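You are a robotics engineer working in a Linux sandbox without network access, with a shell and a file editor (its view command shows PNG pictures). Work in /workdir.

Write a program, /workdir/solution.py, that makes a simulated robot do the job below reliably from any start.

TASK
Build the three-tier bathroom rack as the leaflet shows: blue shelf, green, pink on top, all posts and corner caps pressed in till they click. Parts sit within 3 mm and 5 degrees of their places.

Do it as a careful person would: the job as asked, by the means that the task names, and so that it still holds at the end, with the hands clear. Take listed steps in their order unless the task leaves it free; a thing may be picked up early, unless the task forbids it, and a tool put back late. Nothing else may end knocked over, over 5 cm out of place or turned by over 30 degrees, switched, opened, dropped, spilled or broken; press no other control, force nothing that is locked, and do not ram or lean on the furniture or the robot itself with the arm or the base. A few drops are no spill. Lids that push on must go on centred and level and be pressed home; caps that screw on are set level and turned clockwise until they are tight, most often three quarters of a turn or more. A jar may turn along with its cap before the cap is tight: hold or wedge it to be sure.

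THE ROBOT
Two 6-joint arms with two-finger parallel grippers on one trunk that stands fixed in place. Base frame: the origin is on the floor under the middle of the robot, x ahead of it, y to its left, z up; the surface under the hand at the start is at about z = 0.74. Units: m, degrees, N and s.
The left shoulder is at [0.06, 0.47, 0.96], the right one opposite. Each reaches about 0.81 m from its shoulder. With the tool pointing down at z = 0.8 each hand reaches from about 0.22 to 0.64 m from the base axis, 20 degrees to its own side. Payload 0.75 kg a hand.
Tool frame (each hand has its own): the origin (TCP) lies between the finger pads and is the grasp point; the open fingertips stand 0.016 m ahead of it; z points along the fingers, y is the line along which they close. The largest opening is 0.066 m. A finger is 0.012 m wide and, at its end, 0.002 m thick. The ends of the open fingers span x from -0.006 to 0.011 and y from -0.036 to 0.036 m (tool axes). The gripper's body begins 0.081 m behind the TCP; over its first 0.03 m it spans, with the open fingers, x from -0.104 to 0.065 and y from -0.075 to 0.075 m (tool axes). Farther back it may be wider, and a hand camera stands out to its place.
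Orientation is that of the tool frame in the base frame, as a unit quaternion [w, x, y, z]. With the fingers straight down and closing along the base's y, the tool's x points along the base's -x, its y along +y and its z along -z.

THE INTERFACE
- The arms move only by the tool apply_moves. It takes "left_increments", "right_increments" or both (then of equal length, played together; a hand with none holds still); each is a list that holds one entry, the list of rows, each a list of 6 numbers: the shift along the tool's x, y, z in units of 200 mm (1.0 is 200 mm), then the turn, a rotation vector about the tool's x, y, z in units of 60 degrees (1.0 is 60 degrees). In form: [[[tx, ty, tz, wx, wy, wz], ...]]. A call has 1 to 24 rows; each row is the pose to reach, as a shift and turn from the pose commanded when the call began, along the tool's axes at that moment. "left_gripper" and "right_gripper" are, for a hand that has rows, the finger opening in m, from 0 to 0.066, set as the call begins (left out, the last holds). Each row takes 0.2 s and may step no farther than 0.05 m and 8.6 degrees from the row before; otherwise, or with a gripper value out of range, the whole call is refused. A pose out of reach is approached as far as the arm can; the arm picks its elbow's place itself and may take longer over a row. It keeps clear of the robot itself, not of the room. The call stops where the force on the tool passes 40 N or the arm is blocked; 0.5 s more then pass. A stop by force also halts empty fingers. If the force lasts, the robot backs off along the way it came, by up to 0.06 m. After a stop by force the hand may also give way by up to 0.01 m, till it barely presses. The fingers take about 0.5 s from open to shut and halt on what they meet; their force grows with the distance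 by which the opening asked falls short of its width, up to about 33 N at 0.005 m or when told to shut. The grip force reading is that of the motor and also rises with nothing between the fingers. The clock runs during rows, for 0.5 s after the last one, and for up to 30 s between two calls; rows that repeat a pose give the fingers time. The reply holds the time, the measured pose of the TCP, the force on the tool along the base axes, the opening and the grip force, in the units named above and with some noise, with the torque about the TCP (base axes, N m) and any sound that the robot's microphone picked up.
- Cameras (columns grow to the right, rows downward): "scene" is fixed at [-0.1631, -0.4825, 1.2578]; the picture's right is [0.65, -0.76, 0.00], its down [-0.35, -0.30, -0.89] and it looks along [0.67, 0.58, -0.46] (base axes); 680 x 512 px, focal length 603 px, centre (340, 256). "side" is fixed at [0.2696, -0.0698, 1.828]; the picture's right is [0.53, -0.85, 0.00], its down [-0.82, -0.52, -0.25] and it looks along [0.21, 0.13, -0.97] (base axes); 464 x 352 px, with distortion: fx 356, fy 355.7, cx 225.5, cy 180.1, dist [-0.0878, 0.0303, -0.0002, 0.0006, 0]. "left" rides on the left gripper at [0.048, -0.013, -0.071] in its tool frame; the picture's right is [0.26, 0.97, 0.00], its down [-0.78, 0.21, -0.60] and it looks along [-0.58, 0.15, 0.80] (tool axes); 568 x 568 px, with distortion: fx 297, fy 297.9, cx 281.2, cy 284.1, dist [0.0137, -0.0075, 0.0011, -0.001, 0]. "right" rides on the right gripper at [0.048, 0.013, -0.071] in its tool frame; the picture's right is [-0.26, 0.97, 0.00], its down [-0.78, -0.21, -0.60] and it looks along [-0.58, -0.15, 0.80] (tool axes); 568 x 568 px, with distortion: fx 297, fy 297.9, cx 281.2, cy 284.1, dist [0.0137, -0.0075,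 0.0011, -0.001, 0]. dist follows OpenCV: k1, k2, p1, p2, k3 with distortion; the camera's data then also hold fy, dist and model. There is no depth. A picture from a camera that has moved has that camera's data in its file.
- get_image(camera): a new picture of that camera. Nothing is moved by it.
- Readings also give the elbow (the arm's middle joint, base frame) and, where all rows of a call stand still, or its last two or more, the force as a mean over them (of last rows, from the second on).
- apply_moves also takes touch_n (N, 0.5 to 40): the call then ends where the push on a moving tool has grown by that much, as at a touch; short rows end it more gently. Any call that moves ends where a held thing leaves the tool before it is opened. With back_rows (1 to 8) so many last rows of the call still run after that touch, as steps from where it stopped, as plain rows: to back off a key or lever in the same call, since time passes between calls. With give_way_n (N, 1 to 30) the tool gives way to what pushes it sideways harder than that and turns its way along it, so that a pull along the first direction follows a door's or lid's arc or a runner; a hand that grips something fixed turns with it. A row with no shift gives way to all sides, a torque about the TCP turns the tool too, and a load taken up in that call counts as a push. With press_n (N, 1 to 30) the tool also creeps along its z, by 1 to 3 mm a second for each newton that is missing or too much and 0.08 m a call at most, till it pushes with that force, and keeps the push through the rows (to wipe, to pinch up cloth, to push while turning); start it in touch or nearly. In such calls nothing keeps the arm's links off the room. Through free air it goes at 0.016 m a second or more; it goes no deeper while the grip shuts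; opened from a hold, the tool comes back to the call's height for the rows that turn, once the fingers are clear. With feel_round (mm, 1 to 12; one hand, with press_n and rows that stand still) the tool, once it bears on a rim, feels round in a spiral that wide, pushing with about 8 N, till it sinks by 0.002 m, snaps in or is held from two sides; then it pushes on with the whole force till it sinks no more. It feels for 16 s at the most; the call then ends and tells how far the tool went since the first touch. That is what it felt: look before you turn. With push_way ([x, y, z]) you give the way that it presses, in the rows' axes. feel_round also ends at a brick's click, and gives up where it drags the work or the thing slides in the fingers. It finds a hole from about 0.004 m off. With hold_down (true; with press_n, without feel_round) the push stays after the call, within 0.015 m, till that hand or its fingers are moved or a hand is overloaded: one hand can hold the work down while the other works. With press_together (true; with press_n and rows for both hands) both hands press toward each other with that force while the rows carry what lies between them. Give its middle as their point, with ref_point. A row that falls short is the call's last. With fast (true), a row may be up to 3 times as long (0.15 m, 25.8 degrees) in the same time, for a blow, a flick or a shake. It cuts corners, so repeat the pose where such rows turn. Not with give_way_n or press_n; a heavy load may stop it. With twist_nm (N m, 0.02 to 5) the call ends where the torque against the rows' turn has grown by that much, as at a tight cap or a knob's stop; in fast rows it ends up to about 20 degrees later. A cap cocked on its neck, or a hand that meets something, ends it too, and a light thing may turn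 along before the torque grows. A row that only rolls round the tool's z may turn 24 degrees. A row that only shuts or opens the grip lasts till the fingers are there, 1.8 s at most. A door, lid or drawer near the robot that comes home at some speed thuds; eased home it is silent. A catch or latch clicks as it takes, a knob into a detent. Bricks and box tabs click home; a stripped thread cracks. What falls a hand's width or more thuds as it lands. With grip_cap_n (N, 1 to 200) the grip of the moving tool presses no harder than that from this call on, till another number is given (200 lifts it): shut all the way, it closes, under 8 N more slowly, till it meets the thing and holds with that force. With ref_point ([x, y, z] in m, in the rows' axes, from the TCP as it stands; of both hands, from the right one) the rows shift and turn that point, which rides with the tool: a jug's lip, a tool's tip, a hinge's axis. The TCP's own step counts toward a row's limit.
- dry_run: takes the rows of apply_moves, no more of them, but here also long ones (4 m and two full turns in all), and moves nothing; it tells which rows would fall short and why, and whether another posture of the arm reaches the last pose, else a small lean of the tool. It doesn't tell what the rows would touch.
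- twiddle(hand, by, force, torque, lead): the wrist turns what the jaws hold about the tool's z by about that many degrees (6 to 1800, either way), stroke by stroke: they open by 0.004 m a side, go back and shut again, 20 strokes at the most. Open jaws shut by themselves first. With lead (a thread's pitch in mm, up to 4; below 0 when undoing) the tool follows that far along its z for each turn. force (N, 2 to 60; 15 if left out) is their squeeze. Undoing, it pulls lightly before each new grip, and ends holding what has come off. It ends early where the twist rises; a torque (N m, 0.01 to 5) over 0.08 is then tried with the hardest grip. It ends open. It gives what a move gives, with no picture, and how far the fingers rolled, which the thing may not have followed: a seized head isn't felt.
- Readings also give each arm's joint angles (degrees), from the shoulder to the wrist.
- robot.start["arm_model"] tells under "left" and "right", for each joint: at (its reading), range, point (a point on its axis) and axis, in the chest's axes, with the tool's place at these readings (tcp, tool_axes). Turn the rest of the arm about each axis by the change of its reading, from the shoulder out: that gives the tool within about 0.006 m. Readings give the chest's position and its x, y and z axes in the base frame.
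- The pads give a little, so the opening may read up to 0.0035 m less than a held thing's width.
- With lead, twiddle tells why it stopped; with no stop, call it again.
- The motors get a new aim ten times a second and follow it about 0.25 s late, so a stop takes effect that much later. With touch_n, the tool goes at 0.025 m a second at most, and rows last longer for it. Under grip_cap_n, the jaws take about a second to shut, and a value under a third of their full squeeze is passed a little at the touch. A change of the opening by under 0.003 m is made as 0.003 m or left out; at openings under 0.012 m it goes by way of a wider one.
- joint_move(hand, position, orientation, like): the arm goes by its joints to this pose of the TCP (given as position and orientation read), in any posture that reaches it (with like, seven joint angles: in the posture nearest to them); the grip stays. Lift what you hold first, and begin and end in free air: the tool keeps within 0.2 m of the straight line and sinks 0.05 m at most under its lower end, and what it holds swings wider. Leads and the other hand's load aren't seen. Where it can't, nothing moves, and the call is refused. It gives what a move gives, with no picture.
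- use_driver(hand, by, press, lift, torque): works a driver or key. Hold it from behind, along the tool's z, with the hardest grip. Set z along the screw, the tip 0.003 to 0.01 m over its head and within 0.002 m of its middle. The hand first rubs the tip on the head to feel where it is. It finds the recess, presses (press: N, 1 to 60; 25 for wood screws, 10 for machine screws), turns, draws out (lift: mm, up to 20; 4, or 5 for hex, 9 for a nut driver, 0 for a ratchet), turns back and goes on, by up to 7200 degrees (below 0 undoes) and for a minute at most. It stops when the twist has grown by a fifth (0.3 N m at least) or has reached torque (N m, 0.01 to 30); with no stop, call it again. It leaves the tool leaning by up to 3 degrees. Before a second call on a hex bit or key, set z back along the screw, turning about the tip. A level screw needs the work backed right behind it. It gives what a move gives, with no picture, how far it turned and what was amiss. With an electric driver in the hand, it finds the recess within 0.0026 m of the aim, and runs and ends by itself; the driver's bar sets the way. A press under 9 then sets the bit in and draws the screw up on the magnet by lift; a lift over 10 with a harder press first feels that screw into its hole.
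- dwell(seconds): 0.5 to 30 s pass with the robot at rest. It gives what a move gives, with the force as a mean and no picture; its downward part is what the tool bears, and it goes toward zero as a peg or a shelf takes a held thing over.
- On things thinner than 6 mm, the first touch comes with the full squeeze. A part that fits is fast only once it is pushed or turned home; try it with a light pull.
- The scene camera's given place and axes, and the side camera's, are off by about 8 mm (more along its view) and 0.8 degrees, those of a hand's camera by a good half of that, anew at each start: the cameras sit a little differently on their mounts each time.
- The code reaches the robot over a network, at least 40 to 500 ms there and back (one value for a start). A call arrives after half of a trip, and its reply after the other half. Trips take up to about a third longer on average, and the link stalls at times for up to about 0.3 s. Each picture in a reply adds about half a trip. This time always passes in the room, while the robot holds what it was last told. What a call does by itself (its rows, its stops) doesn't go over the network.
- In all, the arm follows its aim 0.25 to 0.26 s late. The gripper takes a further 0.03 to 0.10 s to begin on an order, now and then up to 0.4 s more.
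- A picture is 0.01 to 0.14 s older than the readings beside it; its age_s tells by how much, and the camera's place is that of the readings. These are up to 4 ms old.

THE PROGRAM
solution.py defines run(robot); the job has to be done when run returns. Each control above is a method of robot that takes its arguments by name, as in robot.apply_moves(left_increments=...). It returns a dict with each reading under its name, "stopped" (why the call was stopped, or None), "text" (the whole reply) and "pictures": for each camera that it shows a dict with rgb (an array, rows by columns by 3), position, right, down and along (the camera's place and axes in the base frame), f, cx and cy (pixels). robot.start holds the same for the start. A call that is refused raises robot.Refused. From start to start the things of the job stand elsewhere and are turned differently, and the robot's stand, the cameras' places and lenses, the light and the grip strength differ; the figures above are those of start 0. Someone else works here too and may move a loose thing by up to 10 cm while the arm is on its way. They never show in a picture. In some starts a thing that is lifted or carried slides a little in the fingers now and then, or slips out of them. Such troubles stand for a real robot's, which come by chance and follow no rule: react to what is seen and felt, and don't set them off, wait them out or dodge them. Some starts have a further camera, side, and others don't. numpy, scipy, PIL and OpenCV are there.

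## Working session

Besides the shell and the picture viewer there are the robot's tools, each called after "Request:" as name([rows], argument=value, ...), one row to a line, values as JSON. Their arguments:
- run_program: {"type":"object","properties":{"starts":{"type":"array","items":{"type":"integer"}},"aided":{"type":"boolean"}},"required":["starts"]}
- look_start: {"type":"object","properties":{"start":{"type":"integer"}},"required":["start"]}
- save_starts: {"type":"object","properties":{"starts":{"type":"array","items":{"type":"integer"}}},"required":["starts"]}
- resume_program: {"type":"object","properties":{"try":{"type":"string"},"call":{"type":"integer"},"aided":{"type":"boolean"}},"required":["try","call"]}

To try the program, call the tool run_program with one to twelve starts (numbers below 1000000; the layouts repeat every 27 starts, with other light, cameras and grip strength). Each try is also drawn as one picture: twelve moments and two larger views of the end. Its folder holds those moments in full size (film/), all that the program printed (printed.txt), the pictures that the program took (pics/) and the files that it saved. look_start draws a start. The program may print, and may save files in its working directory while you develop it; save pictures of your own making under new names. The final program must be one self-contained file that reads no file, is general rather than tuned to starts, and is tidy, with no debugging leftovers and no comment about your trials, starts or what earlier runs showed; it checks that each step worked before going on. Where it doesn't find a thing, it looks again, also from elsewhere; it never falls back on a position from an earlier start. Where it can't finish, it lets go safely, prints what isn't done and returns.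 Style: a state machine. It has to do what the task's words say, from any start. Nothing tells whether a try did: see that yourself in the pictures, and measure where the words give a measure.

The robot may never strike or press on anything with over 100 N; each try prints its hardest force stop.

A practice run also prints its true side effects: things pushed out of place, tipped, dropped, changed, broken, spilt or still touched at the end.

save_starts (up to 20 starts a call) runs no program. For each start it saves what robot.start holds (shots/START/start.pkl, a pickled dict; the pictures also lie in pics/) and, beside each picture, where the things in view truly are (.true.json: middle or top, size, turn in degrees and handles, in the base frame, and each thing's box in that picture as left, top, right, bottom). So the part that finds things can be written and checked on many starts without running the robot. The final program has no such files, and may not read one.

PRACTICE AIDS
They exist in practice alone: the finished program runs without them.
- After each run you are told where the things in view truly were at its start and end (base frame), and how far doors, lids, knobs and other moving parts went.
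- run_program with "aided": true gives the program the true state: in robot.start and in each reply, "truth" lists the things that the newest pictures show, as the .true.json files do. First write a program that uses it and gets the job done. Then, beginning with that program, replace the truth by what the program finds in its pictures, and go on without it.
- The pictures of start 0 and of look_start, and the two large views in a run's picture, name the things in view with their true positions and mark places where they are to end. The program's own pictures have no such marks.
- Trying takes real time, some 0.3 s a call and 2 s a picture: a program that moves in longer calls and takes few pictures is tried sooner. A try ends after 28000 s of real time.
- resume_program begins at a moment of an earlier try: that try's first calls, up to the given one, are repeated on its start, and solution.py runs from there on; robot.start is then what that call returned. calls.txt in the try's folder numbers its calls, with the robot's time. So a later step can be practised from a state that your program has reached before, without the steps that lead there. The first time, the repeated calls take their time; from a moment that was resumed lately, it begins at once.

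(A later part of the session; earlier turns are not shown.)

Request:
run_program(starts=[607,608,612,614,615])

```text
start 607: the program ran to its end; ended at 1622 s after 741 calls; force stops 0; side effects: none; picture: runs/052_start607/film.png
truly, at the start (base frame, m): blue shelf middle [0.48, 0.295, 0.761], turned -168.0 degrees; green shelf middle [0.358, 0.532, 0.757], turned -91.0 degrees; pink shelf middle [0.621, 0.521, 0.757], turned -8.0 degrees; rack post middle [0.457, -0.016, 0.795], turned 122.0 degrees; rack post middle [0.485, -0.06, 0.795], turned 122.0 degrees; rack post middle [0.512, -0.104, 0.795], turned 122.0 degrees; rack post middle [0.54, -0.148, 0.795], turned 122.0 degrees; rack post middle [0.408, -0.047, 0.795], turned 122.0 degrees; rack post middle [0.436, -0.091, 0.795], turned 122.0 degrees; rack post middle [0.463, -0.135, 0.795], turned 122.0 degrees; rack post middle [0.491, -0.179, 0.795], turned 122.0 degrees; corner cap middle [0.453, 0.162, 0.751], turned 24.0 degrees; corner cap middle [0.31, 0.091, 0.751], turned -160.0 degrees; corner cap middle [0.548, 0.071, 0.751], turned 89.0 degrees; corner cap middle [0.293, -0.008, 0.751], turned 60.0 degrees; post stand middle [0.449, -0.113, 0.751], turned -58.0 degrees
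truly, at the end (base frame, m): blue shelf middle [0.408, 0.319, 0.761], turned 179.0 degrees; green shelf middle [0.408, 0.319, 0.865], turned 179.0 degrees; pink shelf middle [0.408, 0.319, 0.965], turned -1.0 degrees; rack post middle [0.501, 0.258, 0.915], turned -32.0 degrees; rack post middle [0.313, 0.261, 0.915], turned 133.0 degrees; rack post middle [0.315, 0.379, 0.915], turned -47.0 degrees; rack post middle [0.315, 0.379, 0.815], turned -46.0 degrees; rack post middle [0.314, 0.261, 0.815], turned -167.0 degrees; rack post middle [0.502, 0.258, 0.815], turned -48.0 degrees; rack post middle [0.503, 0.376, 0.915], turned -152.0 degrees; rack post middle [0.503, 0.376, 0.815], turned -79.0 degrees; corner cap middle [0.313, 0.261, 0.984], turned 76.0 degrees; corner cap middle [0.315, 0.379, 0.984], turned -75.0 degrees; corner cap middle [0.501, 0.259, 0.984], turned -109.0 degrees; corner cap middle [0.503, 0.377, 0.984], turned -109.0 degrees; short divider middle [0.485, -0.545, 0.783], turned -90.0 degrees
add_shelf: the pink shelf is not where it was
The rack is built.

start 608: the program ran to its end; ended at 1549 s after 693 calls; force stops 0; side effects: none; picture: runs/052_start608/film.png
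truly, at the start (base frame, m): blue shelf middle [0.53, 0.143, 0.761], turned 177.0 degrees; green shelf middle [0.392, 0.425, 0.757], turned -77.0 degrees; pink shelf middle [0.651, 0.49, 0.757], turned 94.0 degrees; rack post middle [0.661, -0.183, 0.795], turned 69.0 degrees; rack post middle [0.643, -0.231, 0.795], turned 69.0 degrees; rack post middle [0.625, -0.28, 0.795], turned 69.0 degrees; rack post middle [0.607, -0.329, 0.795], turned 69.0 degrees; rack post middle [0.607, -0.162, 0.795], turned 69.0 degrees; rack post middle [0.589, -0.211, 0.795], turned 69.0 degrees; rack post middle [0.57, -0.26, 0.795], turned 69.0 degrees; rack post middle [0.552, -0.308, 0.795], turned 69.0 degrees; corner cap middle [0.319, -0.086, 0.751], turned 16.0 degrees; corner cap middle [0.479, 0.015, 0.751], turned 23.0 degrees; corner cap middle [0.49, -0.194, 0.751], turned -27.0 degrees; corner cap middle [0.43, -0.33, 0.751], turned -21.0 degrees; post stand middle [0.58, -0.235, 0.751], turned -111.0 degrees
truly, at the end (base frame, m): blue shelf middle [0.376, 0.199, 0.761], turned -169.0 degrees; green shelf middle [0.376, 0.2, 0.865], turned -169.0 degrees; pink shelf middle [0.376, 0.2, 0.965], turned 11.0 degrees; rack post middle [0.48, 0.161, 0.915], turned 33.0 degrees; rack post middle [0.272, 0.239, 0.915], turned 166.0 degrees; rack post middle [0.456, 0.276, 0.915], turned -12.0 degrees; rack post middle [0.457, 0.276, 0.815], turned -87.0 degrees; rack post middle [0.296, 0.123, 0.915], turned -130.0 degrees; rack post middle [0.48, 0.16, 0.815], turned 60.0 degrees; rack post middle [0.296, 0.123, 0.815], turned 166.0 degrees; rack post middle [0.273, 0.239, 0.815], turned 47.0 degrees; corner cap middle [0.272, 0.239, 0.984], turned -78.0 degrees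; corner cap middle [0.295, 0.123, 0.984], turned 80.0 degrees; corner cap middle [0.456, 0.276, 0.984], turned -144.0 degrees; corner cap middle [0.48, 0.161, 0.984], turned -153.0 degrees; short divider middle [0.485, -0.645, 0.783], turned -90.0 degrees
fetch_pin: a cap is not where it was
The rack is built.

start 612: the program ran to its end; ended at 1527 s after 670 calls; force stops 0; side effects: none; picture: runs/052_start612/film.png
truly, at the start (base frame, m): blue shelf middle [0.54, 0.241, 0.761], turned 171.0 degrees; green shelf middle [0.426, 0.579, 0.757], turned -89.0 degrees; pink shelf middle [0.656, 0.536, 0.757], turned -103.0 degrees; rack post middle [0.501, 0.035, 0.795], turned 104.0 degrees; rack post middle [0.513, -0.016, 0.795], turned 104.0 degrees; rack post middle [0.525, -0.066, 0.795], turned 104.0 degrees; rack post middle [0.538, -0.117, 0.795], turned 104.0 degrees; rack post middle [0.444, 0.021, 0.795], turned 104.0 degrees; rack post middle [0.457, -0.03, 0.795], turned 104.0 degrees; rack post middle [0.469, -0.08, 0.795], turned 104.0 degrees; rack post middle [0.481, -0.131, 0.795], turned 104.0 degrees; corner cap middle [0.526, 0.107, 0.751], turned 33.0 degrees; corner cap middle [0.444, -0.212, 0.751], turned -101.0 degrees; corner cap middle [0.622, -0.02, 0.751], turned 89.0 degrees; corner cap middle [0.365, 0.177, 0.751], turned 134.0 degrees; post stand middle [0.463, -0.055, 0.751], turned -76.0 degrees
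truly, at the end (base frame, m): blue shelf middle [0.406, 0.353, 0.761], turned 179.0 degrees; green shelf middle [0.407, 0.353, 0.865], turned 179.0 degrees; pink shelf middle [0.407, 0.353, 0.965], turned 179.0 degrees; rack post middle [0.313, 0.413, 0.915], turned 32.0 degrees; rack post middle [0.501, 0.411, 0.915], turned -27.0 degrees; rack post middle [0.5, 0.293, 0.915], turned -133.0 degrees; rack post middle [0.313, 0.413, 0.815], turned 31.0 degrees; rack post middle [0.311, 0.295, 0.815], turned -122.0 degrees; rack post middle [0.312, 0.295, 0.915], turned -179.0 degrees; rack post middle [0.501, 0.411, 0.815], turned -58.0 degrees; rack post middle [0.499, 0.293, 0.815], turned -88.0 degrees; corner cap middle [0.502, 0.41, 0.984], turned 13.0 degrees; corner cap middle [0.312, 0.295, 0.984], turned 74.0 degrees; corner cap middle [0.314, 0.413, 0.984], turned -71.0 degrees; corner cap middle [0.5, 0.292, 0.984], turned -61.0 degrees; short divider middle [0.485, -0.495, 0.783], turned -90.0 degrees
The rack is built.

start 614: the program ran to its end; ended at 1221 s after 688 calls; force stops 0; side effects: none; picture: runs/052_start614/film.png
truly, at the start (base frame, m): blue shelf middle [0.472, 0.185, 0.761], turned -88.0 degrees; green shelf middle [0.349, 0.453, 0.757], turned 93.0 degrees; pink shelf middle [0.592, 0.594, 0.757], turned -19.0 degrees; rack post middle [0.525, -0.025, 0.795], turned 98.0 degrees; rack post middle [0.532, -0.077, 0.795], turned 98.0 degrees; rack post middle [0.538, -0.128, 0.795], turned 98.0 degrees; rack post middle [0.545, -0.18, 0.795], turned 98.0 degrees; rack post middle [0.467, -0.033, 0.795], turned 98.0 degrees; rack post middle [0.474, -0.084, 0.795], turned 98.0 degrees; rack post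 middle [0.481, -0.136, 0.795], turned 98.0 degrees; rack post middle [0.488, -0.187, 0.795], turned 98.0 degrees; corner cap middle [0.314, 0.047, 0.751], turned -93.0 degrees; corner cap middle [0.355, 0.054, 0.751], turned 167.0 degrees; corner cap middle [0.576, 0.096, 0.751], turned -156.0 degrees; corner cap middle [0.344, -0.024, 0.751], turned 123.0 degrees; post stand middle [0.477, -0.11, 0.751], turned -82.0 degrees
truly, at the end (base frame, m): blue shelf middle [0.373, 0.231, 0.761], turned -180.0 degrees; green shelf middle [0.373, 0.232, 0.865], turned 0.0 degrees; pink shelf middle [0.373, 0.232, 0.965], turned 0.0 degrees; rack post middle [0.467, 0.173, 0.915], turned 23.0 degrees; rack post middle [0.279, 0.172, 0.915], turned -159.0 degrees; rack post middle [0.467, 0.291, 0.915], turned -49.0 degrees; rack post middle [0.467, 0.291, 0.815], turned 173.0 degrees; rack post middle [0.279, 0.29, 0.915], turned 114.0 degrees; rack post middle [0.467, 0.173, 0.815], turned -38.0 degrees; rack post middle [0.279, 0.172, 0.815], turned -171.0 degrees; rack post middle [0.279, 0.29, 0.815], turned 42.0 degrees; corner cap middle [0.279, 0.173, 0.984], turned 79.0 degrees; corner cap middle [0.467, 0.173, 0.984], turned -171.0 degrees; corner cap middle [0.467, 0.291, 0.984], turned -94.0 degrees; corner cap middle [0.279, 0.291, 0.984], turned -77.0 degrees; short divider middle [0.485, -0.545, 0.783], turned -90.0 degrees
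The rack is built.

start 615: the program ran to its end; ended at 1399 s after 669 calls; force stops 0; side effects: none; picture: runs/052_start615/film.png
truly, at the start (base frame, m): blue shelf middle [0.42, 0.157, 0.761], turned 131.0 degrees; green shelf middle [0.362, 0.528, 0.757], turned 92.0 degrees; pink shelf middle [0.531, 0.445, 0.757], turned 88.0 degrees; rack post middle [0.543, -0.02, 0.795], turned 99.0 degrees; rack post middle [0.551, -0.072, 0.795], turned 99.0 degrees; rack post middle [0.559, -0.123, 0.795], turned 99.0 degrees; rack post middle [0.567, -0.175, 0.795], turned 99.0 degrees; rack post middle [0.486, -0.029, 0.795], turned 99.0 degrees; rack post middle [0.494, -0.081, 0.795], turned 99.0 degrees; rack post middle [0.502, -0.132, 0.795], turned 99.0 degrees; rack post middle [0.51, -0.183, 0.795], turned 99.0 degrees; corner cap middle [0.352, -0.111, 0.751], turned -150.0 degrees; corner cap middle [0.347, -0.008, 0.751], turned -64.0 degrees; corner cap middle [0.577, 0.046, 0.751], turned 172.0 degrees; corner cap middle [0.64, -0.053, 0.751], turned 158.0 degrees; post stand middle [0.498, -0.106, 0.751], turned -81.0 degrees
truly, at the end (base frame, m): blue shelf middle [0.353, 0.255, 0.761], turned 90.0 degrees; green shelf middle [0.353, 0.255, 0.865], turned 90.0 degrees; pink shelf middle [0.354, 0.255, 0.965], turned 90.0 degrees; rack post middle [0.412, 0.35, 0.915], turned 37.0 degrees; rack post middle [0.413, 0.162, 0.915], turned -8.0 degrees; rack post middle [0.295, 0.161, 0.915], turned -82.0 degrees; rack post middle [0.411, 0.35, 0.815], turned 176.0 degrees; rack post middle [0.413, 0.162, 0.815], turned 3.0 degrees; rack post middle [0.294, 0.349, 0.915], turned 82.0 degrees; rack post middle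 [0.295, 0.161, 0.815], turned -176.0 degrees; rack post middle [0.293, 0.349, 0.815], turned 67.0 degrees; corner cap middle [0.294, 0.349, 0.984], turned -74.0 degrees; corner cap middle [0.295, 0.161, 0.984], turned 120.0 degrees; corner cap middle [0.412, 0.35, 0.984], turned -100.0 degrees; corner cap middle [0.413, 0.162, 0.984], turned 23.0 degrees; short divider middle [0.485, -0.545, 0.783], turned -90.0 degrees
The rack is built.
```

Request:
run_program(starts=[618,620,633,644,655])

```text
start 618: the program ran to its end; ended at 1298 s after 505 calls; force stops 0; side effects: none; picture: runs/053_start618/film.png
truly, at the start (base frame, m): blue shelf middle [0.474, 0.181, 0.761], turned -174.0 degrees; green shelf middle [0.358, 0.394, 0.757], turned -93.0 degrees; pink shelf middle [0.552, 0.52, 0.757], turned -70.0 degrees; rack post middle [0.554, -0.094, 0.795], turned 77.0 degrees; rack post middle [0.543, -0.145, 0.795], turned 77.0 degrees; rack post middle [0.531, -0.195, 0.795], turned 77.0 degrees; rack post middle [0.52, -0.246, 0.795], turned 77.0 degrees; rack post middle [0.497, -0.081, 0.795], turned 77.0 degrees; rack post middle [0.486, -0.132, 0.795], turned 77.0 degrees; rack post middle [0.475, -0.183, 0.795], turned 77.0 degrees; rack post middle [0.463, -0.233, 0.795], turned 77.0 degrees; corner cap middle [0.646, 0.033, 0.751], turned 38.0 degrees; corner cap middle [0.618, -0.191, 0.751], turned 175.0 degrees; corner cap middle [0.301, -0.013, 0.751], turned -10.0 degrees; corner cap middle [0.439, -0.322, 0.751], turned -59.0 degrees; post stand middle [0.48, -0.157, 0.751], turned -103.0 degrees
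truly, at the end (base frame, m): blue shelf middle [0.379, 0.264, 0.761], turned -89.0 degrees; green shelf middle [0.345, 0.536, 0.757], turned -89.0 degrees; pink shelf middle [0.552, 0.52, 0.757], turned -70.0 degrees; rack post middle [0.554, -0.094, 0.795], turned 77.0 degrees; rack post middle [0.543, -0.145, 0.795], turned 77.0 degrees; rack post middle [0.531, -0.195, 0.795], turned 77.0 degrees; rack post middle [0.52, -0.246, 0.795], turned 77.0 degrees; rack post middle [0.497, -0.081, 0.795], turned 77.0 degrees; rack post middle [0.486, -0.132, 0.795], turned 77.0 degrees; rack post middle [0.475, -0.183, 0.795], turned 77.0 degrees; rack post middle [0.463, -0.233, 0.795], turned 77.0 degrees; corner cap middle [0.646, 0.033, 0.751], turned 38.0 degrees; corner cap middle [0.618, -0.191, 0.751], turned 175.0 degrees; corner cap middle [0.301, -0.013, 0.751], turned -10.0 degrees; corner cap middle [0.439, -0.322, 0.751], turned -59.0 degrees; short divider middle [0.485, -0.645, 0.783], turned -90.0 degrees
fetch_pin: a post is not where it was
fetch_pin: a post is not where it was
fetch_pin: a post is not where it was
fetch_pin: a post is not where it was
fetch_pin: a post is not where it was
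fetch_pin: a post is not where it was
fetch_pin: a post is not where it was
fetch_pin: a post is not where it was
Not finished: 1 of 3 shelves are in place, and 0 of 12 posts and caps are pressed in.

start 620: the program ran to its end; ended at 1440 s after 729 calls; force stops 0; side effects: none; picture: runs/053_start620/film.png
truly, at the start (base frame, m): blue shelf middle [0.421, 0.115, 0.761], turned -7.0 degrees; green shelf middle [0.347, 0.35, 0.757], turned -91.0 degrees; pink shelf middle [0.65, 0.398, 0.757], turned 147.0 degrees; rack post middle [0.606, -0.132, 0.795], turned 86.0 degrees; rack post middle [0.602, -0.184, 0.795], turned 86.0 degrees; rack post middle [0.598, -0.235, 0.795], turned 86.0 degrees; rack post middle [0.594, -0.287, 0.795], turned 86.0 degrees; rack post middle [0.548, -0.127, 0.795], turned 86.0 degrees; rack post middle [0.544, -0.179, 0.795], turned 86.0 degrees; rack post middle [0.54, -0.231, 0.795], turned 86.0 degrees; rack post middle [0.536, -0.283, 0.795], turned 86.0 degrees; corner cap middle [0.317, -0.01, 0.751], turned 4.0 degrees; corner cap middle [0.594, -0.072, 0.751], turned 2.0 degrees; corner cap middle [0.562, -0.356, 0.751], turned -117.0 degrees; corner cap middle [0.33, -0.229, 0.751], turned 142.0 degrees; post stand middle [0.542, -0.205, 0.751], turned -94.0 degrees
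truly, at the end (base frame, m): blue shelf middle [0.416, 0.541, 0.761], turned -179.0 degrees; green shelf middle [0.416, 0.541, 0.865], turned -179.0 degrees; pink shelf middle [0.416, 0.541, 0.965], turned -179.0 degrees; rack post middle [0.511, 0.483, 0.915], turned -85.0 degrees; rack post middle [0.323, 0.481, 0.915], turned 142.0 degrees; rack post middle [0.51, 0.483, 0.815], turned -1.0 degrees; rack post middle [0.321, 0.599, 0.815], turned -146.0 degrees; rack post middle [0.321, 0.599, 0.915], turned -147.0 degrees; rack post middle [0.509, 0.601, 0.915], turned 143.0 degrees; rack post middle [0.322, 0.481, 0.815], turned -68.0 degrees; rack post middle [0.509, 0.601, 0.815], turned -144.0 degrees; corner cap middle [0.511, 0.483, 0.984], turned -165.0 degrees; corner cap middle [0.509, 0.601, 0.984], turned 113.0 degrees; corner cap middle [0.322, 0.598, 0.984], turned 49.0 degrees; corner cap middle [0.323, 0.48, 0.984], turned -59.0 degrees; short divider middle [0.485, -0.645, 0.783], turned -90.0 degrees
add_shelf: the left arm was stopped: stopped in row 6 (left hand): the held thing left the tool; the commanded pose is now the measured one
fetch_pin: a cap is not where it was
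The rack is built.

start 633: the program ran to its end; ended at 1556 s after 700 calls; force stops 0; side effects: none; picture: runs/053_start633/film.png
truly, at the start (base frame, m): blue shelf middle [0.42, 0.302, 0.761], turned 74.0 degrees; green shelf middle [0.361, 0.581, 0.757], turned -84.0 degrees; pink shelf middle [0.596, 0.658, 0.757], turned 20.0 degrees; rack post middle [0.506, 0.067, 0.795], turned 87.0 degrees; rack post middle [0.503, 0.015, 0.795], turned 87.0 degrees; rack post middle [0.5, -0.037, 0.795], turned 87.0 degrees; rack post middle [0.497, -0.089, 0.795], turned 87.0 degrees; rack post middle [0.448, 0.07, 0.795], turned 87.0 degrees; rack post middle [0.445, 0.018, 0.795], turned 87.0 degrees; rack post middle [0.442, -0.033, 0.795], turned 87.0 degrees; rack post middle [0.439, -0.085, 0.795], turned 87.0 degrees; corner cap middle [0.577, 0.361, 0.751], turned -126.0 degrees; corner cap middle [0.567, 0.27, 0.751], turned 127.0 degrees; corner cap middle [0.62, -0.068, 0.751], turned 5.0 degrees; corner cap middle [0.307, -0.051, 0.751], turned 104.0 degrees; post stand middle [0.443, -0.007, 0.751], turned -93.0 degrees
truly, at the end (base frame, m): blue shelf middle [0.421, 0.302, 0.761], turned 73.0 degrees; green shelf middle [0.42, 0.302, 0.865], turned -107.0 degrees; pink shelf middle [0.42, 0.302, 0.965], turned 73.0 degrees; rack post middle [0.504, 0.376, 0.915], turned 27.0 degrees; rack post middle [0.45, 0.196, 0.915], turned -42.0 degrees; rack post middle [0.391, 0.409, 0.915], turned 33.0 degrees; rack post middle [0.45, 0.196, 0.815], turned -133.0 degrees; rack post middle [0.391, 0.409, 0.815], turned -129.0 degrees; rack post middle [0.337, 0.229, 0.915], turned -103.0 degrees; rack post middle [0.504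, 0.376, 0.815], turned -31.0 degrees; rack post middle [0.337, 0.229, 0.815], turned -149.0 degrees; corner cap middle [0.503, 0.376, 0.984], turned -59.0 degrees; corner cap middle [0.45, 0.196, 0.984], turned -142.0 degrees; corner cap middle [0.336, 0.229, 0.984], turned 124.0 degrees; corner cap middle [0.39, 0.409, 0.984], turned -40.0 degrees; short divider middle [0.485, -0.445, 0.783], turned -90.0 degrees
The rack is built.

start 644: the program ran to its end; ended at 1242 s after 626 calls; force stops 0; side effects: none; picture: runs/053_start644/film.png
truly, at the start (base frame, m): blue shelf middle [0.56, 0.136, 0.761], turned 78.0 degrees; green shelf middle [0.365, 0.441, 0.757], turned -108.0 degrees; pink shelf middle [0.563, 0.418, 0.757], turned -92.0 degrees; rack post middle [0.452, -0.099, 0.795], turned 77.0 degrees; rack post middle [0.441, -0.149, 0.795], turned 77.0 degrees; rack post middle [0.429, -0.2, 0.795], turned 77.0 degrees; rack post middle [0.417, -0.251, 0.795], turned 77.0 degrees; rack post middle [0.396, -0.086, 0.795], turned 77.0 degrees; rack post middle [0.384, -0.136, 0.795], turned 77.0 degrees; rack post middle [0.372, -0.187, 0.795], turned 77.0 degrees; rack post middle [0.361, -0.238, 0.795], turned 77.0 degrees; corner cap middle [0.475, -0.349, 0.751], turned -152.0 degrees; corner cap middle [0.637, -0.091, 0.751], turned -108.0 degrees; corner cap middle [0.413, -0.318, 0.751], turned -67.0 degrees; corner cap middle [0.285, 0.026, 0.751], turned -38.0 degrees; post stand middle [0.378, -0.162, 0.751], turned -103.0 degrees
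truly, at the end (base frame, m): blue shelf middle [0.38, 0.227, 0.761], turned -1.0 degrees; green shelf middle [0.38, 0.227, 0.865], turned 179.0 degrees; pink shelf middle [0.381, 0.227, 0.965], turned 179.0 degrees; rack post middle [0.473, 0.167, 0.815], turned -33.0 degrees; rack post middle [0.475, 0.284, 0.915], turned -19.0 degrees; rack post middle [0.287, 0.288, 0.815], turned 55.0 degrees; rack post middle [0.285, 0.17, 0.915], turned -62.0 degrees; rack post middle [0.285, 0.17, 0.815], turned -153.0 degrees; rack post middle [0.288, 0.288, 0.915], turned 134.0 degrees; rack post middle [0.475, 0.285, 0.815], turned -49.0 degrees; rack post middle [0.473, 0.166, 0.915], turned -64.0 degrees; corner cap middle [0.288, 0.288, 0.984], turned -76.0 degrees; corner cap middle [0.474, 0.167, 0.984], turned -151.0 degrees; corner cap middle [0.286, 0.17, 0.984], turned 59.0 degrees; corner cap middle [0.476, 0.285, 0.984], turned -91.0 degrees; short divider middle [0.485, -0.645, 0.783], turned -90.0 degrees
The rack is built.

start 655: the program ran to its end; ended at 1322 s after 650 calls; force stops 0; side effects: none; picture: runs/053_start655/film.png
truly, at the start (base frame, m): blue shelf middle [0.531, 0.172, 0.761], turned 120.0 degrees; green shelf middle [0.369, 0.502, 0.757], turned -87.0 degrees; pink shelf middle [0.57, 0.435, 0.757], turned -175.0 degrees; rack post middle [0.521, -0.011, 0.795], turned 89.0 degrees; rack post middle [0.519, -0.063, 0.795], turned 89.0 degrees; rack post middle [0.518, -0.115, 0.795], turned 89.0 degrees; rack post middle [0.517, -0.167, 0.795], turned 89.0 degrees; rack post middle [0.463, -0.009, 0.795], turned 89.0 degrees; rack post middle [0.461, -0.061, 0.795], turned 89.0 degrees; rack post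 middle [0.46, -0.113, 0.795], turned 89.0 degrees; rack post middle [0.459, -0.165, 0.795], turned 89.0 degrees; corner cap middle [0.449, -0.211, 0.751], turned 81.0 degrees; corner cap middle [0.29, -0.07, 0.751], turned 91.0 degrees; corner cap middle [0.375, 0.049, 0.751], turned 115.0 degrees; corner cap middle [0.274, 0.056, 0.751], turned 19.0 degrees; post stand middle [0.461, -0.087, 0.751], turned -91.0 degrees
truly, at the end (base frame, m): blue shelf middle [0.393, 0.253, 0.761], turned 169.0 degrees; green shelf middle [0.393, 0.253, 0.865], turned 169.0 degrees; pink shelf middle [0.393, 0.254, 0.965], turned 169.0 degrees; rack post middle [0.312, 0.329, 0.915], turned 82.0 degrees; rack post middle [0.497, 0.293, 0.915], turned 5.0 degrees; rack post middle [0.312, 0.329, 0.815], turned 51.0 degrees; rack post middle [0.474, 0.177, 0.815], turned -144.0 degrees; rack post middle [0.474, 0.178, 0.915], turned 21.0 degrees; rack post middle [0.29, 0.214, 0.915], turned 125.0 degrees; rack post middle [0.497, 0.293, 0.815], turned -10.0 degrees; rack post middle [0.29, 0.213, 0.815], turned 155.0 degrees; corner cap middle [0.474, 0.178, 0.984], turned -130.0 degrees; corner cap middle [0.289, 0.214, 0.984], turned 64.0 degrees; corner cap middle [0.312, 0.33, 0.984], turned 94.0 degrees; corner cap middle [0.496, 0.294, 0.984], turned -115.0 degrees; grey dish middle [0.363, -0.56, 0.751], turned -90.0 degrees
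The rack is built.
```

View /workdir/runs/053_start618/film.png

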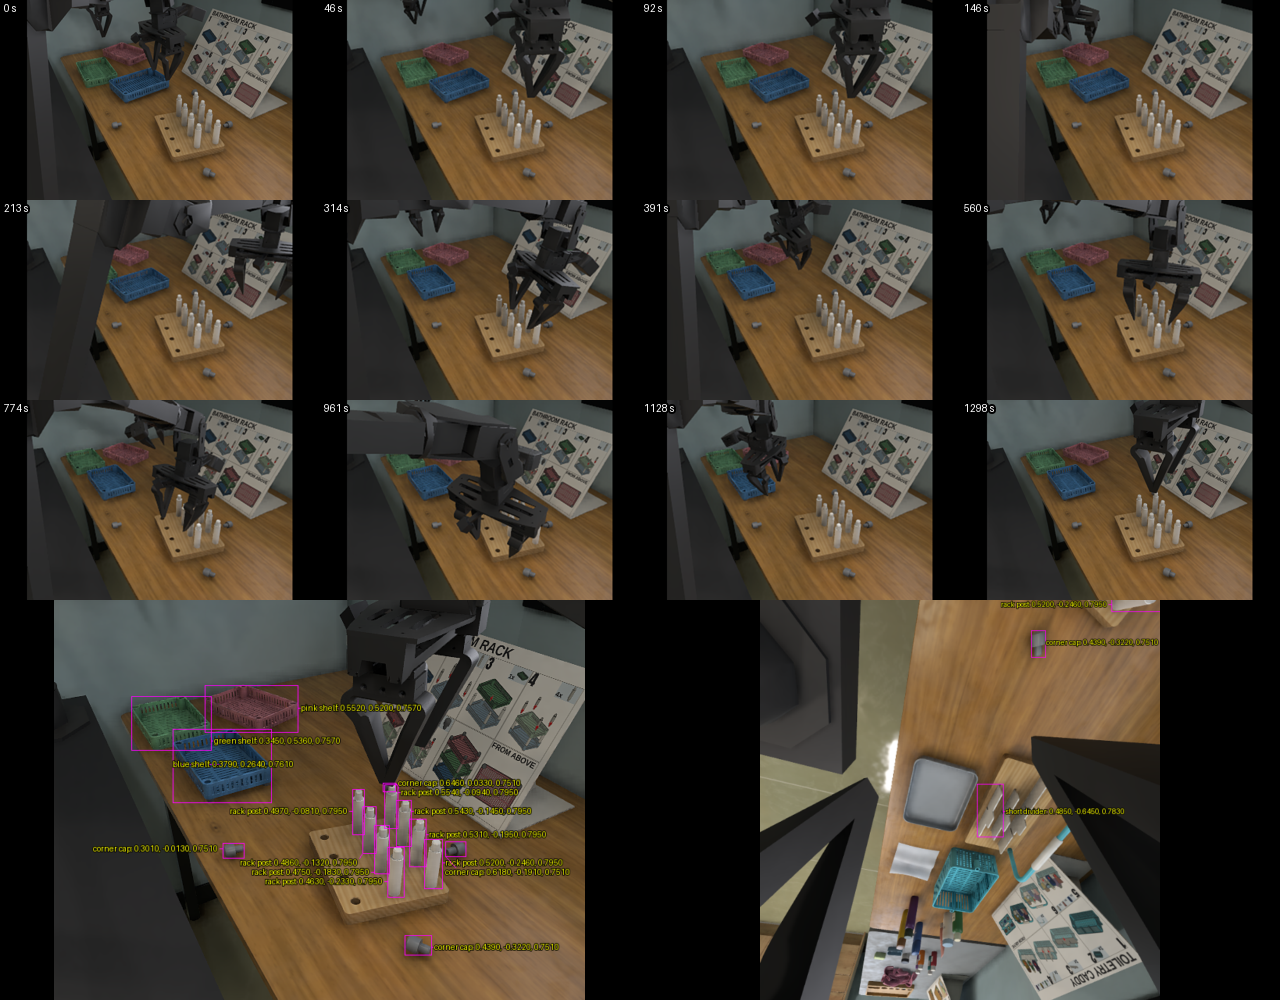

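```bash
cd /workdir; ls runs/053_start618; ls runs/053_start618/pics | wc -l; wc -l src/*; grep -n "not where it was" -r src
```

```text
calls.txt
film
film.png
pics
printed.txt
solution.py
410
    19 src/00_header.py
   100 src/10_geometry.py
    92 src/20_parts.py
   360 src/30_vision.py
    85 src/40_chain.py
    41 src/45_hand.py
   218 src/50_arm.py
    65 src/55_calibration.py
   181 src/60_space.py
   115 src/65_grips.py
    83 src/70_scene.py
   144 src/72_chart.py
   493 src/75_hands.py
   224 src/80_eyes.py
   225 src/85_plans.py
   206 src/90_job.py
  2651 total
src/75_hands.py:156:            raise Trouble(f'a {pin.kind.name} is not where it was')
src/75_hands.py:309:            raise Trouble('the rack is not where it was')
src/75_hands.py:441:                raise Trouble(f'the {colour} shelf is not where it was')
```

```bash
cd /workdir/src; cat 20_parts.py 30_vision.py
```

```text
# ------------------------------------------------------------------- parts
# A shelf's frame lies in the middle of its top, x along its length.
# A pin is a post or a cap. Its frame lies in the shoulder that comes to rest
# on the shelf, and its z points away from the peg.

TABLE = 0.74
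FARTHEST = 0.86         # no part beyond this x could be reached
COLOURS = ('blue', 'green', 'pink')
SHELF_HALF = np.array([105.4, 70.5]) * MM
SHELF_WALL = 3.5 * MM
SHELF_FLOOR = 29.85 * MM
SHELF_HEIGHT = {'blue': 42 * MM, 'green': 34 * MM, 'pink': 34 * MM}
HOLES = np.array([[94, 59, 0], [-94, 59, 0], [-94, -59, 0], [94, -59, 0]]) * MM
TIER = 100 * MM
PEG = 14 * MM
STAND_HALF = np.array([100, 80]) * MM
STAND_TOP = TABLE + 22 * MM
SOCKETS = np.array([(x, y, 0) for x in (-78, -26, 26, 78) for y in (-58, 0, 58)]) * MM


def rings(*profile, centre=(0, 0, 0), count=48):
    """Points of a solid of revolution, from (height, radius) pairs in mm."""
    round_ = np.array([level(a) for a in np.arange(count) * 2 * np.pi / count])
    return np.vstack([(round_ * r + Z * z) * MM for z, r in profile]) + centre


@dataclass(frozen=True, eq=False)
class PinKind:
    name: str
    radius: float
    body: float
    top: float
    pieces: tuple


LOWER_PEG = rings((-14, 4.5), (-12.5, 6), (0, 6))
POST = PinKind('post', 9 * MM, 66 * MM, 80 * MM, (
    LOWER_PEG, rings((0, 9), (66, 9)), rings((66, 6), (78.5, 6), (80, 4.5))))
CAP = PinKind('cap', 11 * MM, 18 * MM, 18 * MM, (
    LOWER_PEG, rings((0, 10.9), (10, 11), (14, 10), (16.5, 8.2), (18, 4.2))))
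TIER_PINS = (POST, POST, CAP)
POST_ENDS_SWAPPED = pose(turn(X * np.pi), POST.body * Z)


def shelf_hull(colour):
    """Points whose convex hull is the shelf's."""
    depth = SHELF_HEIGHT[colour] / MM
    return np.vstack([rings((0, 11.4), (-32, 10.8), (-depth, 8), centre=hole, count=16)
                      for hole in HOLES])


def shelf_edges():
    """Points on the edges that a shelf shows from above.

    For each: place, direction, the side on which the plastic is lit, and the
    width of the narrowest feature beside it.
    """
    edges = []

    def line(a, b, side, width, count):
        a, b = np.array(a, float), np.array(b, float)
        for t in (np.arange(count) + 0.5) / count:
            edges.append((a + (b - a) * t, unit(b - a), side, width))

    def arc(centre, radius, middle, half, side, width, count):
        for a in middle + half * ((2 * np.arange(count) + 1) / count - 1):
            edges.append((centre + radius * level(a), level(a + np.pi / 2), side * level(a), width))

    (long_, wide), wall, floor = SHELF_HALF / MM, SHELF_WALL / MM, -SHELF_FLOOR / MM
    for s in (1, -1):
        line((-90, s * wide, 0), (90, s * wide, 0), -s * Y, 30, 40)
        line((s * long_, -55, 0), (s * long_, 55, 0), -s * X, 30, 25)
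        line((-82, s * (wide - wall), 0), (82, s * (wide - wall), 0), s * Y, 12, 30)
        line((s * (long_ - wall), -47, 0), (s * (long_ - wall), 47, 0), s * X, 12, 18)
    for hole in HOLES / MM:
        outward = heading(np.sign(hole))
        arc(hole, 11.4, outward, 0.8, -1, 30, 6)
        arc(hole, 10.8, outward + np.pi, 1.5, -1, 12, 10)
        arc(hole - 0.7 * Z, 6.1, 0, np.pi, 1, 12, 20)
    for x in np.arange(-9, 10) * 9.585:
        for y0, y1 in ((-59.2, -26.6), (-20.1, 20.1), (26.6, 59.2)):
            for s in (1, -1):
                line((x + s * 1.37, y0 + 2, floor), (x + s * 1.37, y1 - 2, floor), s * X, 4, 3)
            line((x - 1, y0, floor), (x + 1, y0, floor), -Y, 4, 1)
            line((x - 1, y1, floor), (x + 1, y1, floor), Y, 4, 1)
    place, direction, side, width = map(np.array, zip(*edges))
    return place * MM, direction, side, width * MM


SHELF_EDGES = shelf_edges()


# ------------------------------------------------------------------ vision

WOOD = np.array([0.25, -0.51])      # log(red / green), log(blue / green)
TINT = {'blue': (-1, 0, 1.25), 'green': (-1, 1.45, -0.2), 'pink': (0.5, -1.2, 1.15)}


def ramp(x, low, high):
    return np.clip((x - low) / (high - low), 0, 1)


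def chroma(rgb):
    logs = np.log(np.maximum(rgb, 0) + 3)
    return logs[..., 0] - logs[..., 1], logs[..., 2] - logs[..., 1]


def white_balance(rgb):
    """Gains that give the table, the warmest large thing in a picture, its usual colour and brightness."""
    pixels = cv2.GaussianBlur(np.asarray(rgb, np.float32), (0, 0), 1.5).reshape(-1, 3)
    pixels = pixels[pixels.max(1) < 250]
    a, b = chroma(pixels)
    wood = a - b > np.percentile(a - b, 88) - 0.18
    for _ in range(3):
        wood = np.hypot(a - np.median(a[wood]), b - np.median(b[wood])) < 0.18
    return (90 * np.exp([WOOD[0], 0, WOOD[1]]) / np.median(pixels[wood], 0)).astype(np.float32)


def sample(image, uv):
    uv = np.asarray(uv, np.float32)
    return cv2.remap(image, uv[..., 0], uv[..., 1], cv2.INTER_CUBIC, borderMode=cv2.BORDER_REPLICATE)


class Shot:
    """A hand camera's picture, with the arm's joints as it was taken."""

    def __init__(self, arm, picture):
        self.arm, self.q, self.opening = arm, arm.q.copy(), arm.opening
        self.rgb = np.asarray(picture['rgb'], np.float32) * arm.gains
        self.focal = np.array([picture['f'], picture.get('fy', picture['f'])], float)
        self.centre = np.array([picture['cx'], picture['cy']], float)
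        self.dist = np.asarray(picture.get('dist', np.zeros(5)), float)
        self.relocate()

    def relocate(self):
        """Take the camera's place from the arm's calibration as it stands."""
        self.tool = self.arm.pose_at(self.q)
        self.eye = self.tool @ self.arm.mount

    def project(self, P):
        """Pixels of points given in the camera's frame."""
        depth = np.maximum(P[..., 2], 1e-3)
        x, y = np.clip(P[..., 0] / depth, -1.7, 1.7), np.clip(P[..., 1] / depth, -1.7, 1.7)
        k1, k2, p1, p2, k3 = self.dist
        r = x * x + y * y
        g = 1 + r * (k1 + r * (k2 + r * k3))
        return np.stack([x * g + 2 * p1 * x * y + p2 * (r + 2 * x * x),
                         y * g + p1 * (r + 2 * y * y) + 2 * p2 * x * y], -1) * self.focal + self.centre

    def pixels(self, P):
        """Pixels of points given in the base frame."""
        return self.project(carry(inverse(self.eye), P))

    def on_plane(self, uv, height):
        """Where these pixels' rays meet a level plane; far off if they don't."""
        K = np.array([[self.focal[0], 0, self.centre[0]], [0, self.focal[1], self.centre[1]], [0, 0, 1]])
        flat = cv2.undistortPoints(np.asarray(uv, float).reshape(-1, 1, 2), K, self.dist)[:, 0]
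        rays = np.c_[flat, np.ones(len(flat))] @ self.eye[:3, :3].T
        return self.eye[:3, 3] + rays * ((height - self.eye[2, 3]) / np.minimum(rays[:, 2], -0.05))[:, None]

    def lookup(self, image, uv):
        """The image's values at these pixels, and zero outside it."""
        ij = np.rint(uv).astype(int)
        size = np.array(image.shape[1::-1])
        inside = ((ij >= 0) & (ij < size)).all(-1)
        ij = np.clip(ij, 0, size - 1)
        return image[ij[..., 1], ij[..., 0]] * inside

    @cached_property
    def free(self):
        """The pixels that the hand's own fingers leave free."""
        hidden = np.zeros(self.rgb.shape[:2], np.uint8)
        for piece in finger_outlines(self.opening):
            P = carry(inverse(self.arm.mount), piece)
            uv = P[:, :2] / np.maximum(P[:, 2:], 2 * MM) * self.focal + self.centre
            cv2.fillConvexPoly(hidden, cv2.convexHull(np.rint(uv).astype(np.int32)), 1)
        hidden[[0, -1]] = hidden[:, [0, -1]] = 1
        margin = 4 if self.arm.calibrated else 20
        return cv2.distanceTransform(1 - hidden, cv2.DIST_L2, 3) > margin

    def without(self, pieces, hidden=None):
        """A copy in which the pixels behind these convex pieces, or this mask, don't count."""
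        hidden = np.zeros(self.rgb.shape[:2], np.uint8) if hidden is None else hidden
        for piece in pieces:
            if carry(inverse(self.eye), piece)[:, 2].min() > 0.01:
                cv2.fillConvexPoly(hidden, cv2.convexHull(np.rint(self.pixels(piece)).astype(np.int32)), 1)
        other = copy(self)
        other.free = self.free & (cv2.dilate(hidden, np.ones((9, 9), np.uint8)) == 0)
        return other

    @property
    def soft(self):
        return cv2.GaussianBlur(self.rgb, (0, 0), 1.0)

    @cached_property
    def greyness(self):
        """How much each pixel looks like white or grey plastic."""
        a, b = chroma(self.soft)
        return (ramp(a - b, 0.42, 0.24) * ramp(a - b, -0.5, -0.32) * ramp(np.abs(a), 0.28, 0.16)).astype(np.float32)

    @property
    def woodness(self):
        a, b = chroma(self.soft)
        return ramp(a, 0.04, 0.1) * ramp(a - b, 0.24, 0.4) * ramp(b, -0.12, -0.2)

    @property
    def darkness(self):
        """How much each pixel looks like a hole in wood."""
        soft = self.soft
        around = cv2.medianBlur(np.clip(soft[..., 0], 1, 255).astype(np.uint8), 41)
        return ramp(soft[..., 0] / around, 0.7, 0.45) * ramp(chroma(soft)[0], -0.05, 0.1)

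    def coloured(self, colour):
        """The pixels that have this shelf's colour."""
        soft = self.soft
        a, b = chroma(soft)
        hue = {'blue': (a < -0.25) & (b > 0.14), 'green': (a < -0.2) & (b < -0.13),
               'pink': (a > 0.2) & (b > -0.17)}[colour]
        return hue & (soft.max(2) > 28)


@dataclass
class Marks:
    """Points of a model, each with the picture edge that it should lie on."""
    points: np.ndarray
    targets: np.ndarray
    normals: np.ndarray
    weights: np.ndarray


@dataclass
class Fit:
    pose: np.ndarray
    information: np.ndarray
    hits: float
    count: int

    @property
    def share(self):
        """The part of the model's visible edges that the pictures bear out."""
        return self.hits / max(self.count, 1)


def belief(shift, spin, axes=np.eye(3)):
    """Information matrix from standard deviations along and about some axes."""
    H = np.zeros((6, 6))
    for k, spread in ((0, shift), (3, spin)):
        H[k:k + 3, k:k + 3] = axes @ np.diag(1 / (np.ones(3) * spread) ** 2) @ axes.T
    return H


def spread_in(T, shift, spin):
    """A belief in pose T, given in mm and degrees along its own axes."""
    return belief(np.array(shift) * MM, np.array(spin) * DEG, T[:3, :3])


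def fit(shots, measure, start, prior, reaches, expected=None):
    """Move a model till it lies on the pictures' edges.

    measure(shot, model pose in the camera, reach) gives the marks; prior says
    how firmly the model is held to the expected pose.
    """
    T, expected = start, start if expected is None else expected
    for reach in reaches:
        found = [(shot, measure(shot, inverse(shot.eye) @ T, reach)) for shot in shots]
        found = [(shot, marks) for shot, marks in found if marks is not None]
        if not found:
            return Fit(T, prior, 0, 0)
        for _ in range(3):
            H, pull, hits = np.zeros((6, 6)), prior @ gap(expected, T), 0
            for shot, marks in found:
                P = carry(inverse(shot.eye) @ T, marks.points)
                error = ((marks.targets - shot.project(P)) * marks.normals).sum(1)
                across = marks.normals * shot.focal / P[:, 2:]
                slope = np.c_[across, -(across * P[:, :2]).sum(1) / P[:, 2]] @ shot.eye[:3, :3].T
                rows = np.c_[slope, np.cross(marks.points @ T[:3, :3].T, slope)]
                weights = marks.weights / (1 + (4 * error / reach) ** 2)
                H += (rows * weights[:, None]).T @ rows
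                pull += rows.T @ (weights * error)
                hits += marks.weights[np.abs(error) < 0.4 * reach].sum()
            T = nudged(T, np.linalg.solve(H + prior, pull))
    return Fit(T, H, hits, sum(len(marks.points) for _, marks in found))


def profiles(image, uv, normals, steps):
    """The image's values across each edge, averaged a little along it."""
    line = uv[:, None] + normals[:, None] * steps[None, :, None]
    along = np.c_[-normals[:, 1], normals[:, 0]][:, None]
    return sum(sample(image, line + k * along) for k in (-1, 0, 1)) / 3


def best_peaks(slopes, merit, steps, reach):
    """For each profile, where its best rise lies and how good it is."""
    peak = (slopes[:, 1:-1] >= slopes[:, 2:]) & (slopes[:, 1:-1] > slopes[:, :-2])
    merit = np.where(peak, np.maximum(merit[:, 1:-1], 0), 0)
    rows, best = np.arange(len(slopes)), (merit * np.exp(-0.5 * (steps[1:-1] / reach) ** 2)).argmax(1)
    a, b, c = (slopes[rows, best + k] for k in range(3))
    fine = 0.25 * np.clip((a - c) / np.minimum(a - 2 * b + c, -1e-6), -1, 1)
    return steps[best + 1] + fine, merit[rows, best]


def shelf_marks(colour):
    """Measures the rim, holes and floor slots of a shelf."""
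    channels = {}

    def measure(shot, T, reach):
        if shot not in channels:
            channels[shot] = cv2.GaussianBlur(shot.rgb @ np.float32(TINT[colour]), (0, 0), 0.6)
        place, direction, side, width = SHELF_EDGES
        P, eye = carry(T, place), inverse(T)[:3, 3]
        uv = shot.project(P)
        tangent = unit(shot.project(carry(T, place + direction * 1e-4)) - uv)
        normals = np.c_[-tangent[:, 1], tangent[:, 0]]
        scale = ((shot.project(carry(T, place + side * 1e-4)) - uv) * normals).sum(1) / 1e-4
        normals *= np.sign(scale)[:, None]
        seen = (P[:, 2] > 0.02) & shot.lookup(shot.free, uv) & (eye[2] > 0.02)
        seen &= np.abs(scale) * width > min(0.9 * reach, 6)
        at_top = place + (eye - place) * (place[:, 2] / (place[:, 2] - eye[2]))[:, None]
        open_floor = (np.abs(at_top[:, :2]) < SHELF_HALF - 6 * MM).all(1)
        for hole, t in product(HOLES, (0, 0.5, 1)):
            open_floor &= np.linalg.norm((place + (at_top - place) * t - hole)[:, :2], axis=1) > 14 * MM
        seen &= open_floor | (place[:, 2] > -5 * MM)
        # Where a wall's outside shows as a narrow strip, its foot would be taken for the rim.
        strip = ((uv - shot.project(carry(T, place - 0.032 * Z + 0.6 * MM * side))) * normals).sum(1)
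        seen &= (width < 20 * MM) | (strip < 0.5) | (strip > 2 * reach + 2)
        if seen.sum() < 20:
            return None
        steps = np.arange(-reach - 1, reach + 1.01, 0.5)
        values = profiles(channels[shot], uv[seen], normals[seen], steps)
        slopes = values[:, 2:] - values[:, :-2]
        offset, strength = best_peaks(slopes, slopes, steps[1:-1], reach)
        weights = np.clip(strength / max(np.percentile(strength, 70), 3), 0, 1)
        return Marks(place[seen], uv[seen] + normals[seen] * offset[:, None], normals[seen], weights)

    return measure


def silhouette(shot, T, pieces, spacing=2.0):
    """Points on the outline of convex pieces, with the normals pointing in."""
    hulls = []
    for piece in pieces:
        uv = shot.project(carry(T, piece))
        order = cv2.convexHull(uv.astype(np.float32), returnPoints=False)[:, 0]
        sides = np.roll(uv[order], -1, 0) - uv[order]
        hulls.append((piece[order], uv[order], np.linalg.norm(sides, axis=1), unit(sides[:, ::-1] * [-1, 1])))
    points, normals = [], []
    for n, (corners, _, lengths, inward) in enumerate(hulls):
        ends = np.cumsum(lengths)
        marks = np.arange(0, ends[-1], spacing)
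        k = np.searchsorted(ends, marks, 'right')
        t = (1 - (ends[k] - marks) / lengths[k])[:, None]
        P = corners[k] * (1 - t) + np.roll(corners, -1, 0)[k] * t
        outside = shot.project(carry(T, P)) - 1.5 * inward[k]
        bare = np.ones(len(P), bool)
        for _, uv, _, other in hulls[:n] + hulls[n + 1:]:
            bare &= (outside @ other.T - (uv * other).sum(1)).min(1) < -0.5
        points.append(P[bare])
        normals.append(inward[k][bare])
    return np.vstack(points), np.vstack(normals)


def pin_marks(kind):
    """Measures the outline of a post or cap."""

    def measure(shot, T, reach):
        if T[2, 3] < 0.02:
            return None
        points, normals = silhouette(shot, T, kind.pieces)
        P = carry(T, points)
        uv = shot.project(P)
        seen = (P[:, 2] > 0.02) & shot.lookup(shot.free, uv)
        if seen.sum() < 10:
            return None
        points, normals, uv = points[seen], normals[seen], uv[seen]
        steps = np.arange(-reach - 3, reach + 3.01, 0.5)
        values = profiles(shot.rgb, uv, normals, steps)
        grey = profiles(shot.greyness, uv, normals, steps)
        slopes = np.linalg.norm(values[:, 6:-4] - values[:, 4:-6], axis=2)
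        inner, outer = grey[:, 10:], grey[:, :-10]
        merit = np.sqrt(slopes) * inner * (1 - 0.6 * outer)
        offset, strength = best_peaks(slopes, merit, steps[5:-5], reach)
        return Marks(points, uv + normals * offset[:, None], normals, ramp(strength, 0.8, 2.6))

    return measure


def hull_marks(points, blob):
    """Lays the convex hull of a model's points round a blob of pixels."""
    normals = np.array([level(a)[:2] for a in np.arange(40) * np.pi / 20])
    rim = cv2.convexHull(cv2.findNonZero(blob.astype(np.uint8)))[:, 0].astype(float)
    targets = rim[(rim @ normals.T).argmax(0)] + 0.5 * normals

    def measure(shot, T, reach):
        uv = shot.project(carry(T, points))
        outmost = (uv @ normals.T).argmax(0)
        cut_off = ~shot.lookup(shot.free, uv[outmost]) | ~shot.lookup(shot.free, targets + 4 * normals)
        too_small = ((targets - uv[outmost]) * normals).sum(1) > 0
        return Marks(points[outmost], targets, normals, 1.0 * (too_small | ~cut_off))

    return measure


def blobs(mask, gap_=0, least=20):
    """The mask's connected patches, largest first, with gaps this wide bridged."""
    mask = cv2.morphologyEx(mask.astype(np.uint8), cv2.MORPH_OPEN, np.ones((2, 2), np.uint8), anchor=(0, 0))
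    joined = cv2.dilate(mask, np.ones((gap_ + 1, gap_ + 1), np.uint8))
    _, labels, stats, _ = cv2.connectedComponentsWithStats(joined)
    areas = stats[1:, cv2.CC_STAT_AREA]
    return [(labels == k + 1) & (mask > 0) for k in np.argsort(-areas)[:40] if areas[k] >= least]


def blob_middle(shot, blob, height):
    """The middle and the area of a blob, laid on a level plane."""
    rim = shot.on_plane(cv2.convexHull(cv2.findNonZero(blob.astype(np.uint8)))[:, 0], height)
    return (rim.min(0) + rim.max(0)) / 2, cv2.contourArea(rim[:, :2].astype(np.float32))


def refine_shelf(shot, colour, start, prior):
    measure = shelf_marks(colour)
    return max((fit([shot], measure, start, prior, reaches) for reaches in ((4, 3, 2, 2), (10, 7, 5, 3, 2, 2))),
               key=lambda found: found.hits)


def good_shelf(found):
    return found is not None and found.share > 0.5 and found.hits > 70


def find_shelf(shot, colour, height):
    """Look for a level shelf whose top is at about this height."""
    doubt = 1 if shot.arm.calibrated else 6
    prior = belief((0.1, 0.1, doubt * 2 * MM), (doubt * 0.5 * DEG, doubt * 0.5 * DEG, 1))
    best = None
    for blob in blobs(shot.coloured(colour) & shot.free, 6, 300)[:3]:
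        middle, area = blob_middle(shot, blob, height - 0.01)
        if not 0.008 < area < 0.07 or norm(middle - shot.eye[:3, 3]) > 0.65:
            continue
        measure = hull_marks(shelf_hull(colour), blob)
        guesses = [fit([shot], measure, flat_pose(*middle[:2], height, yaw), prior, (200, 80, 40, 20, 10, 6))
                   for yaw in np.arange(4) * np.pi / 4]
        for guess in sorted(guesses, key=lambda g: -g.hits)[:2]:
            found = refine_shelf(shot, colour, guess.pose, belief(0.01, 3 * DEG))
            # The leaflet's drawings of the shelves fail this test.
            T = found.pose
            real = T[0, 3] < FARTHEST and angle_between(T[:3, 2], Z) < (3 + doubt) * DEG and abs(
                T[2, 3] - height) < (3 + 5 * doubt) * MM
            if real and (best is None or found.hits > best.hits):
                best = found
        if good_shelf(best):
            return best
    return None
```

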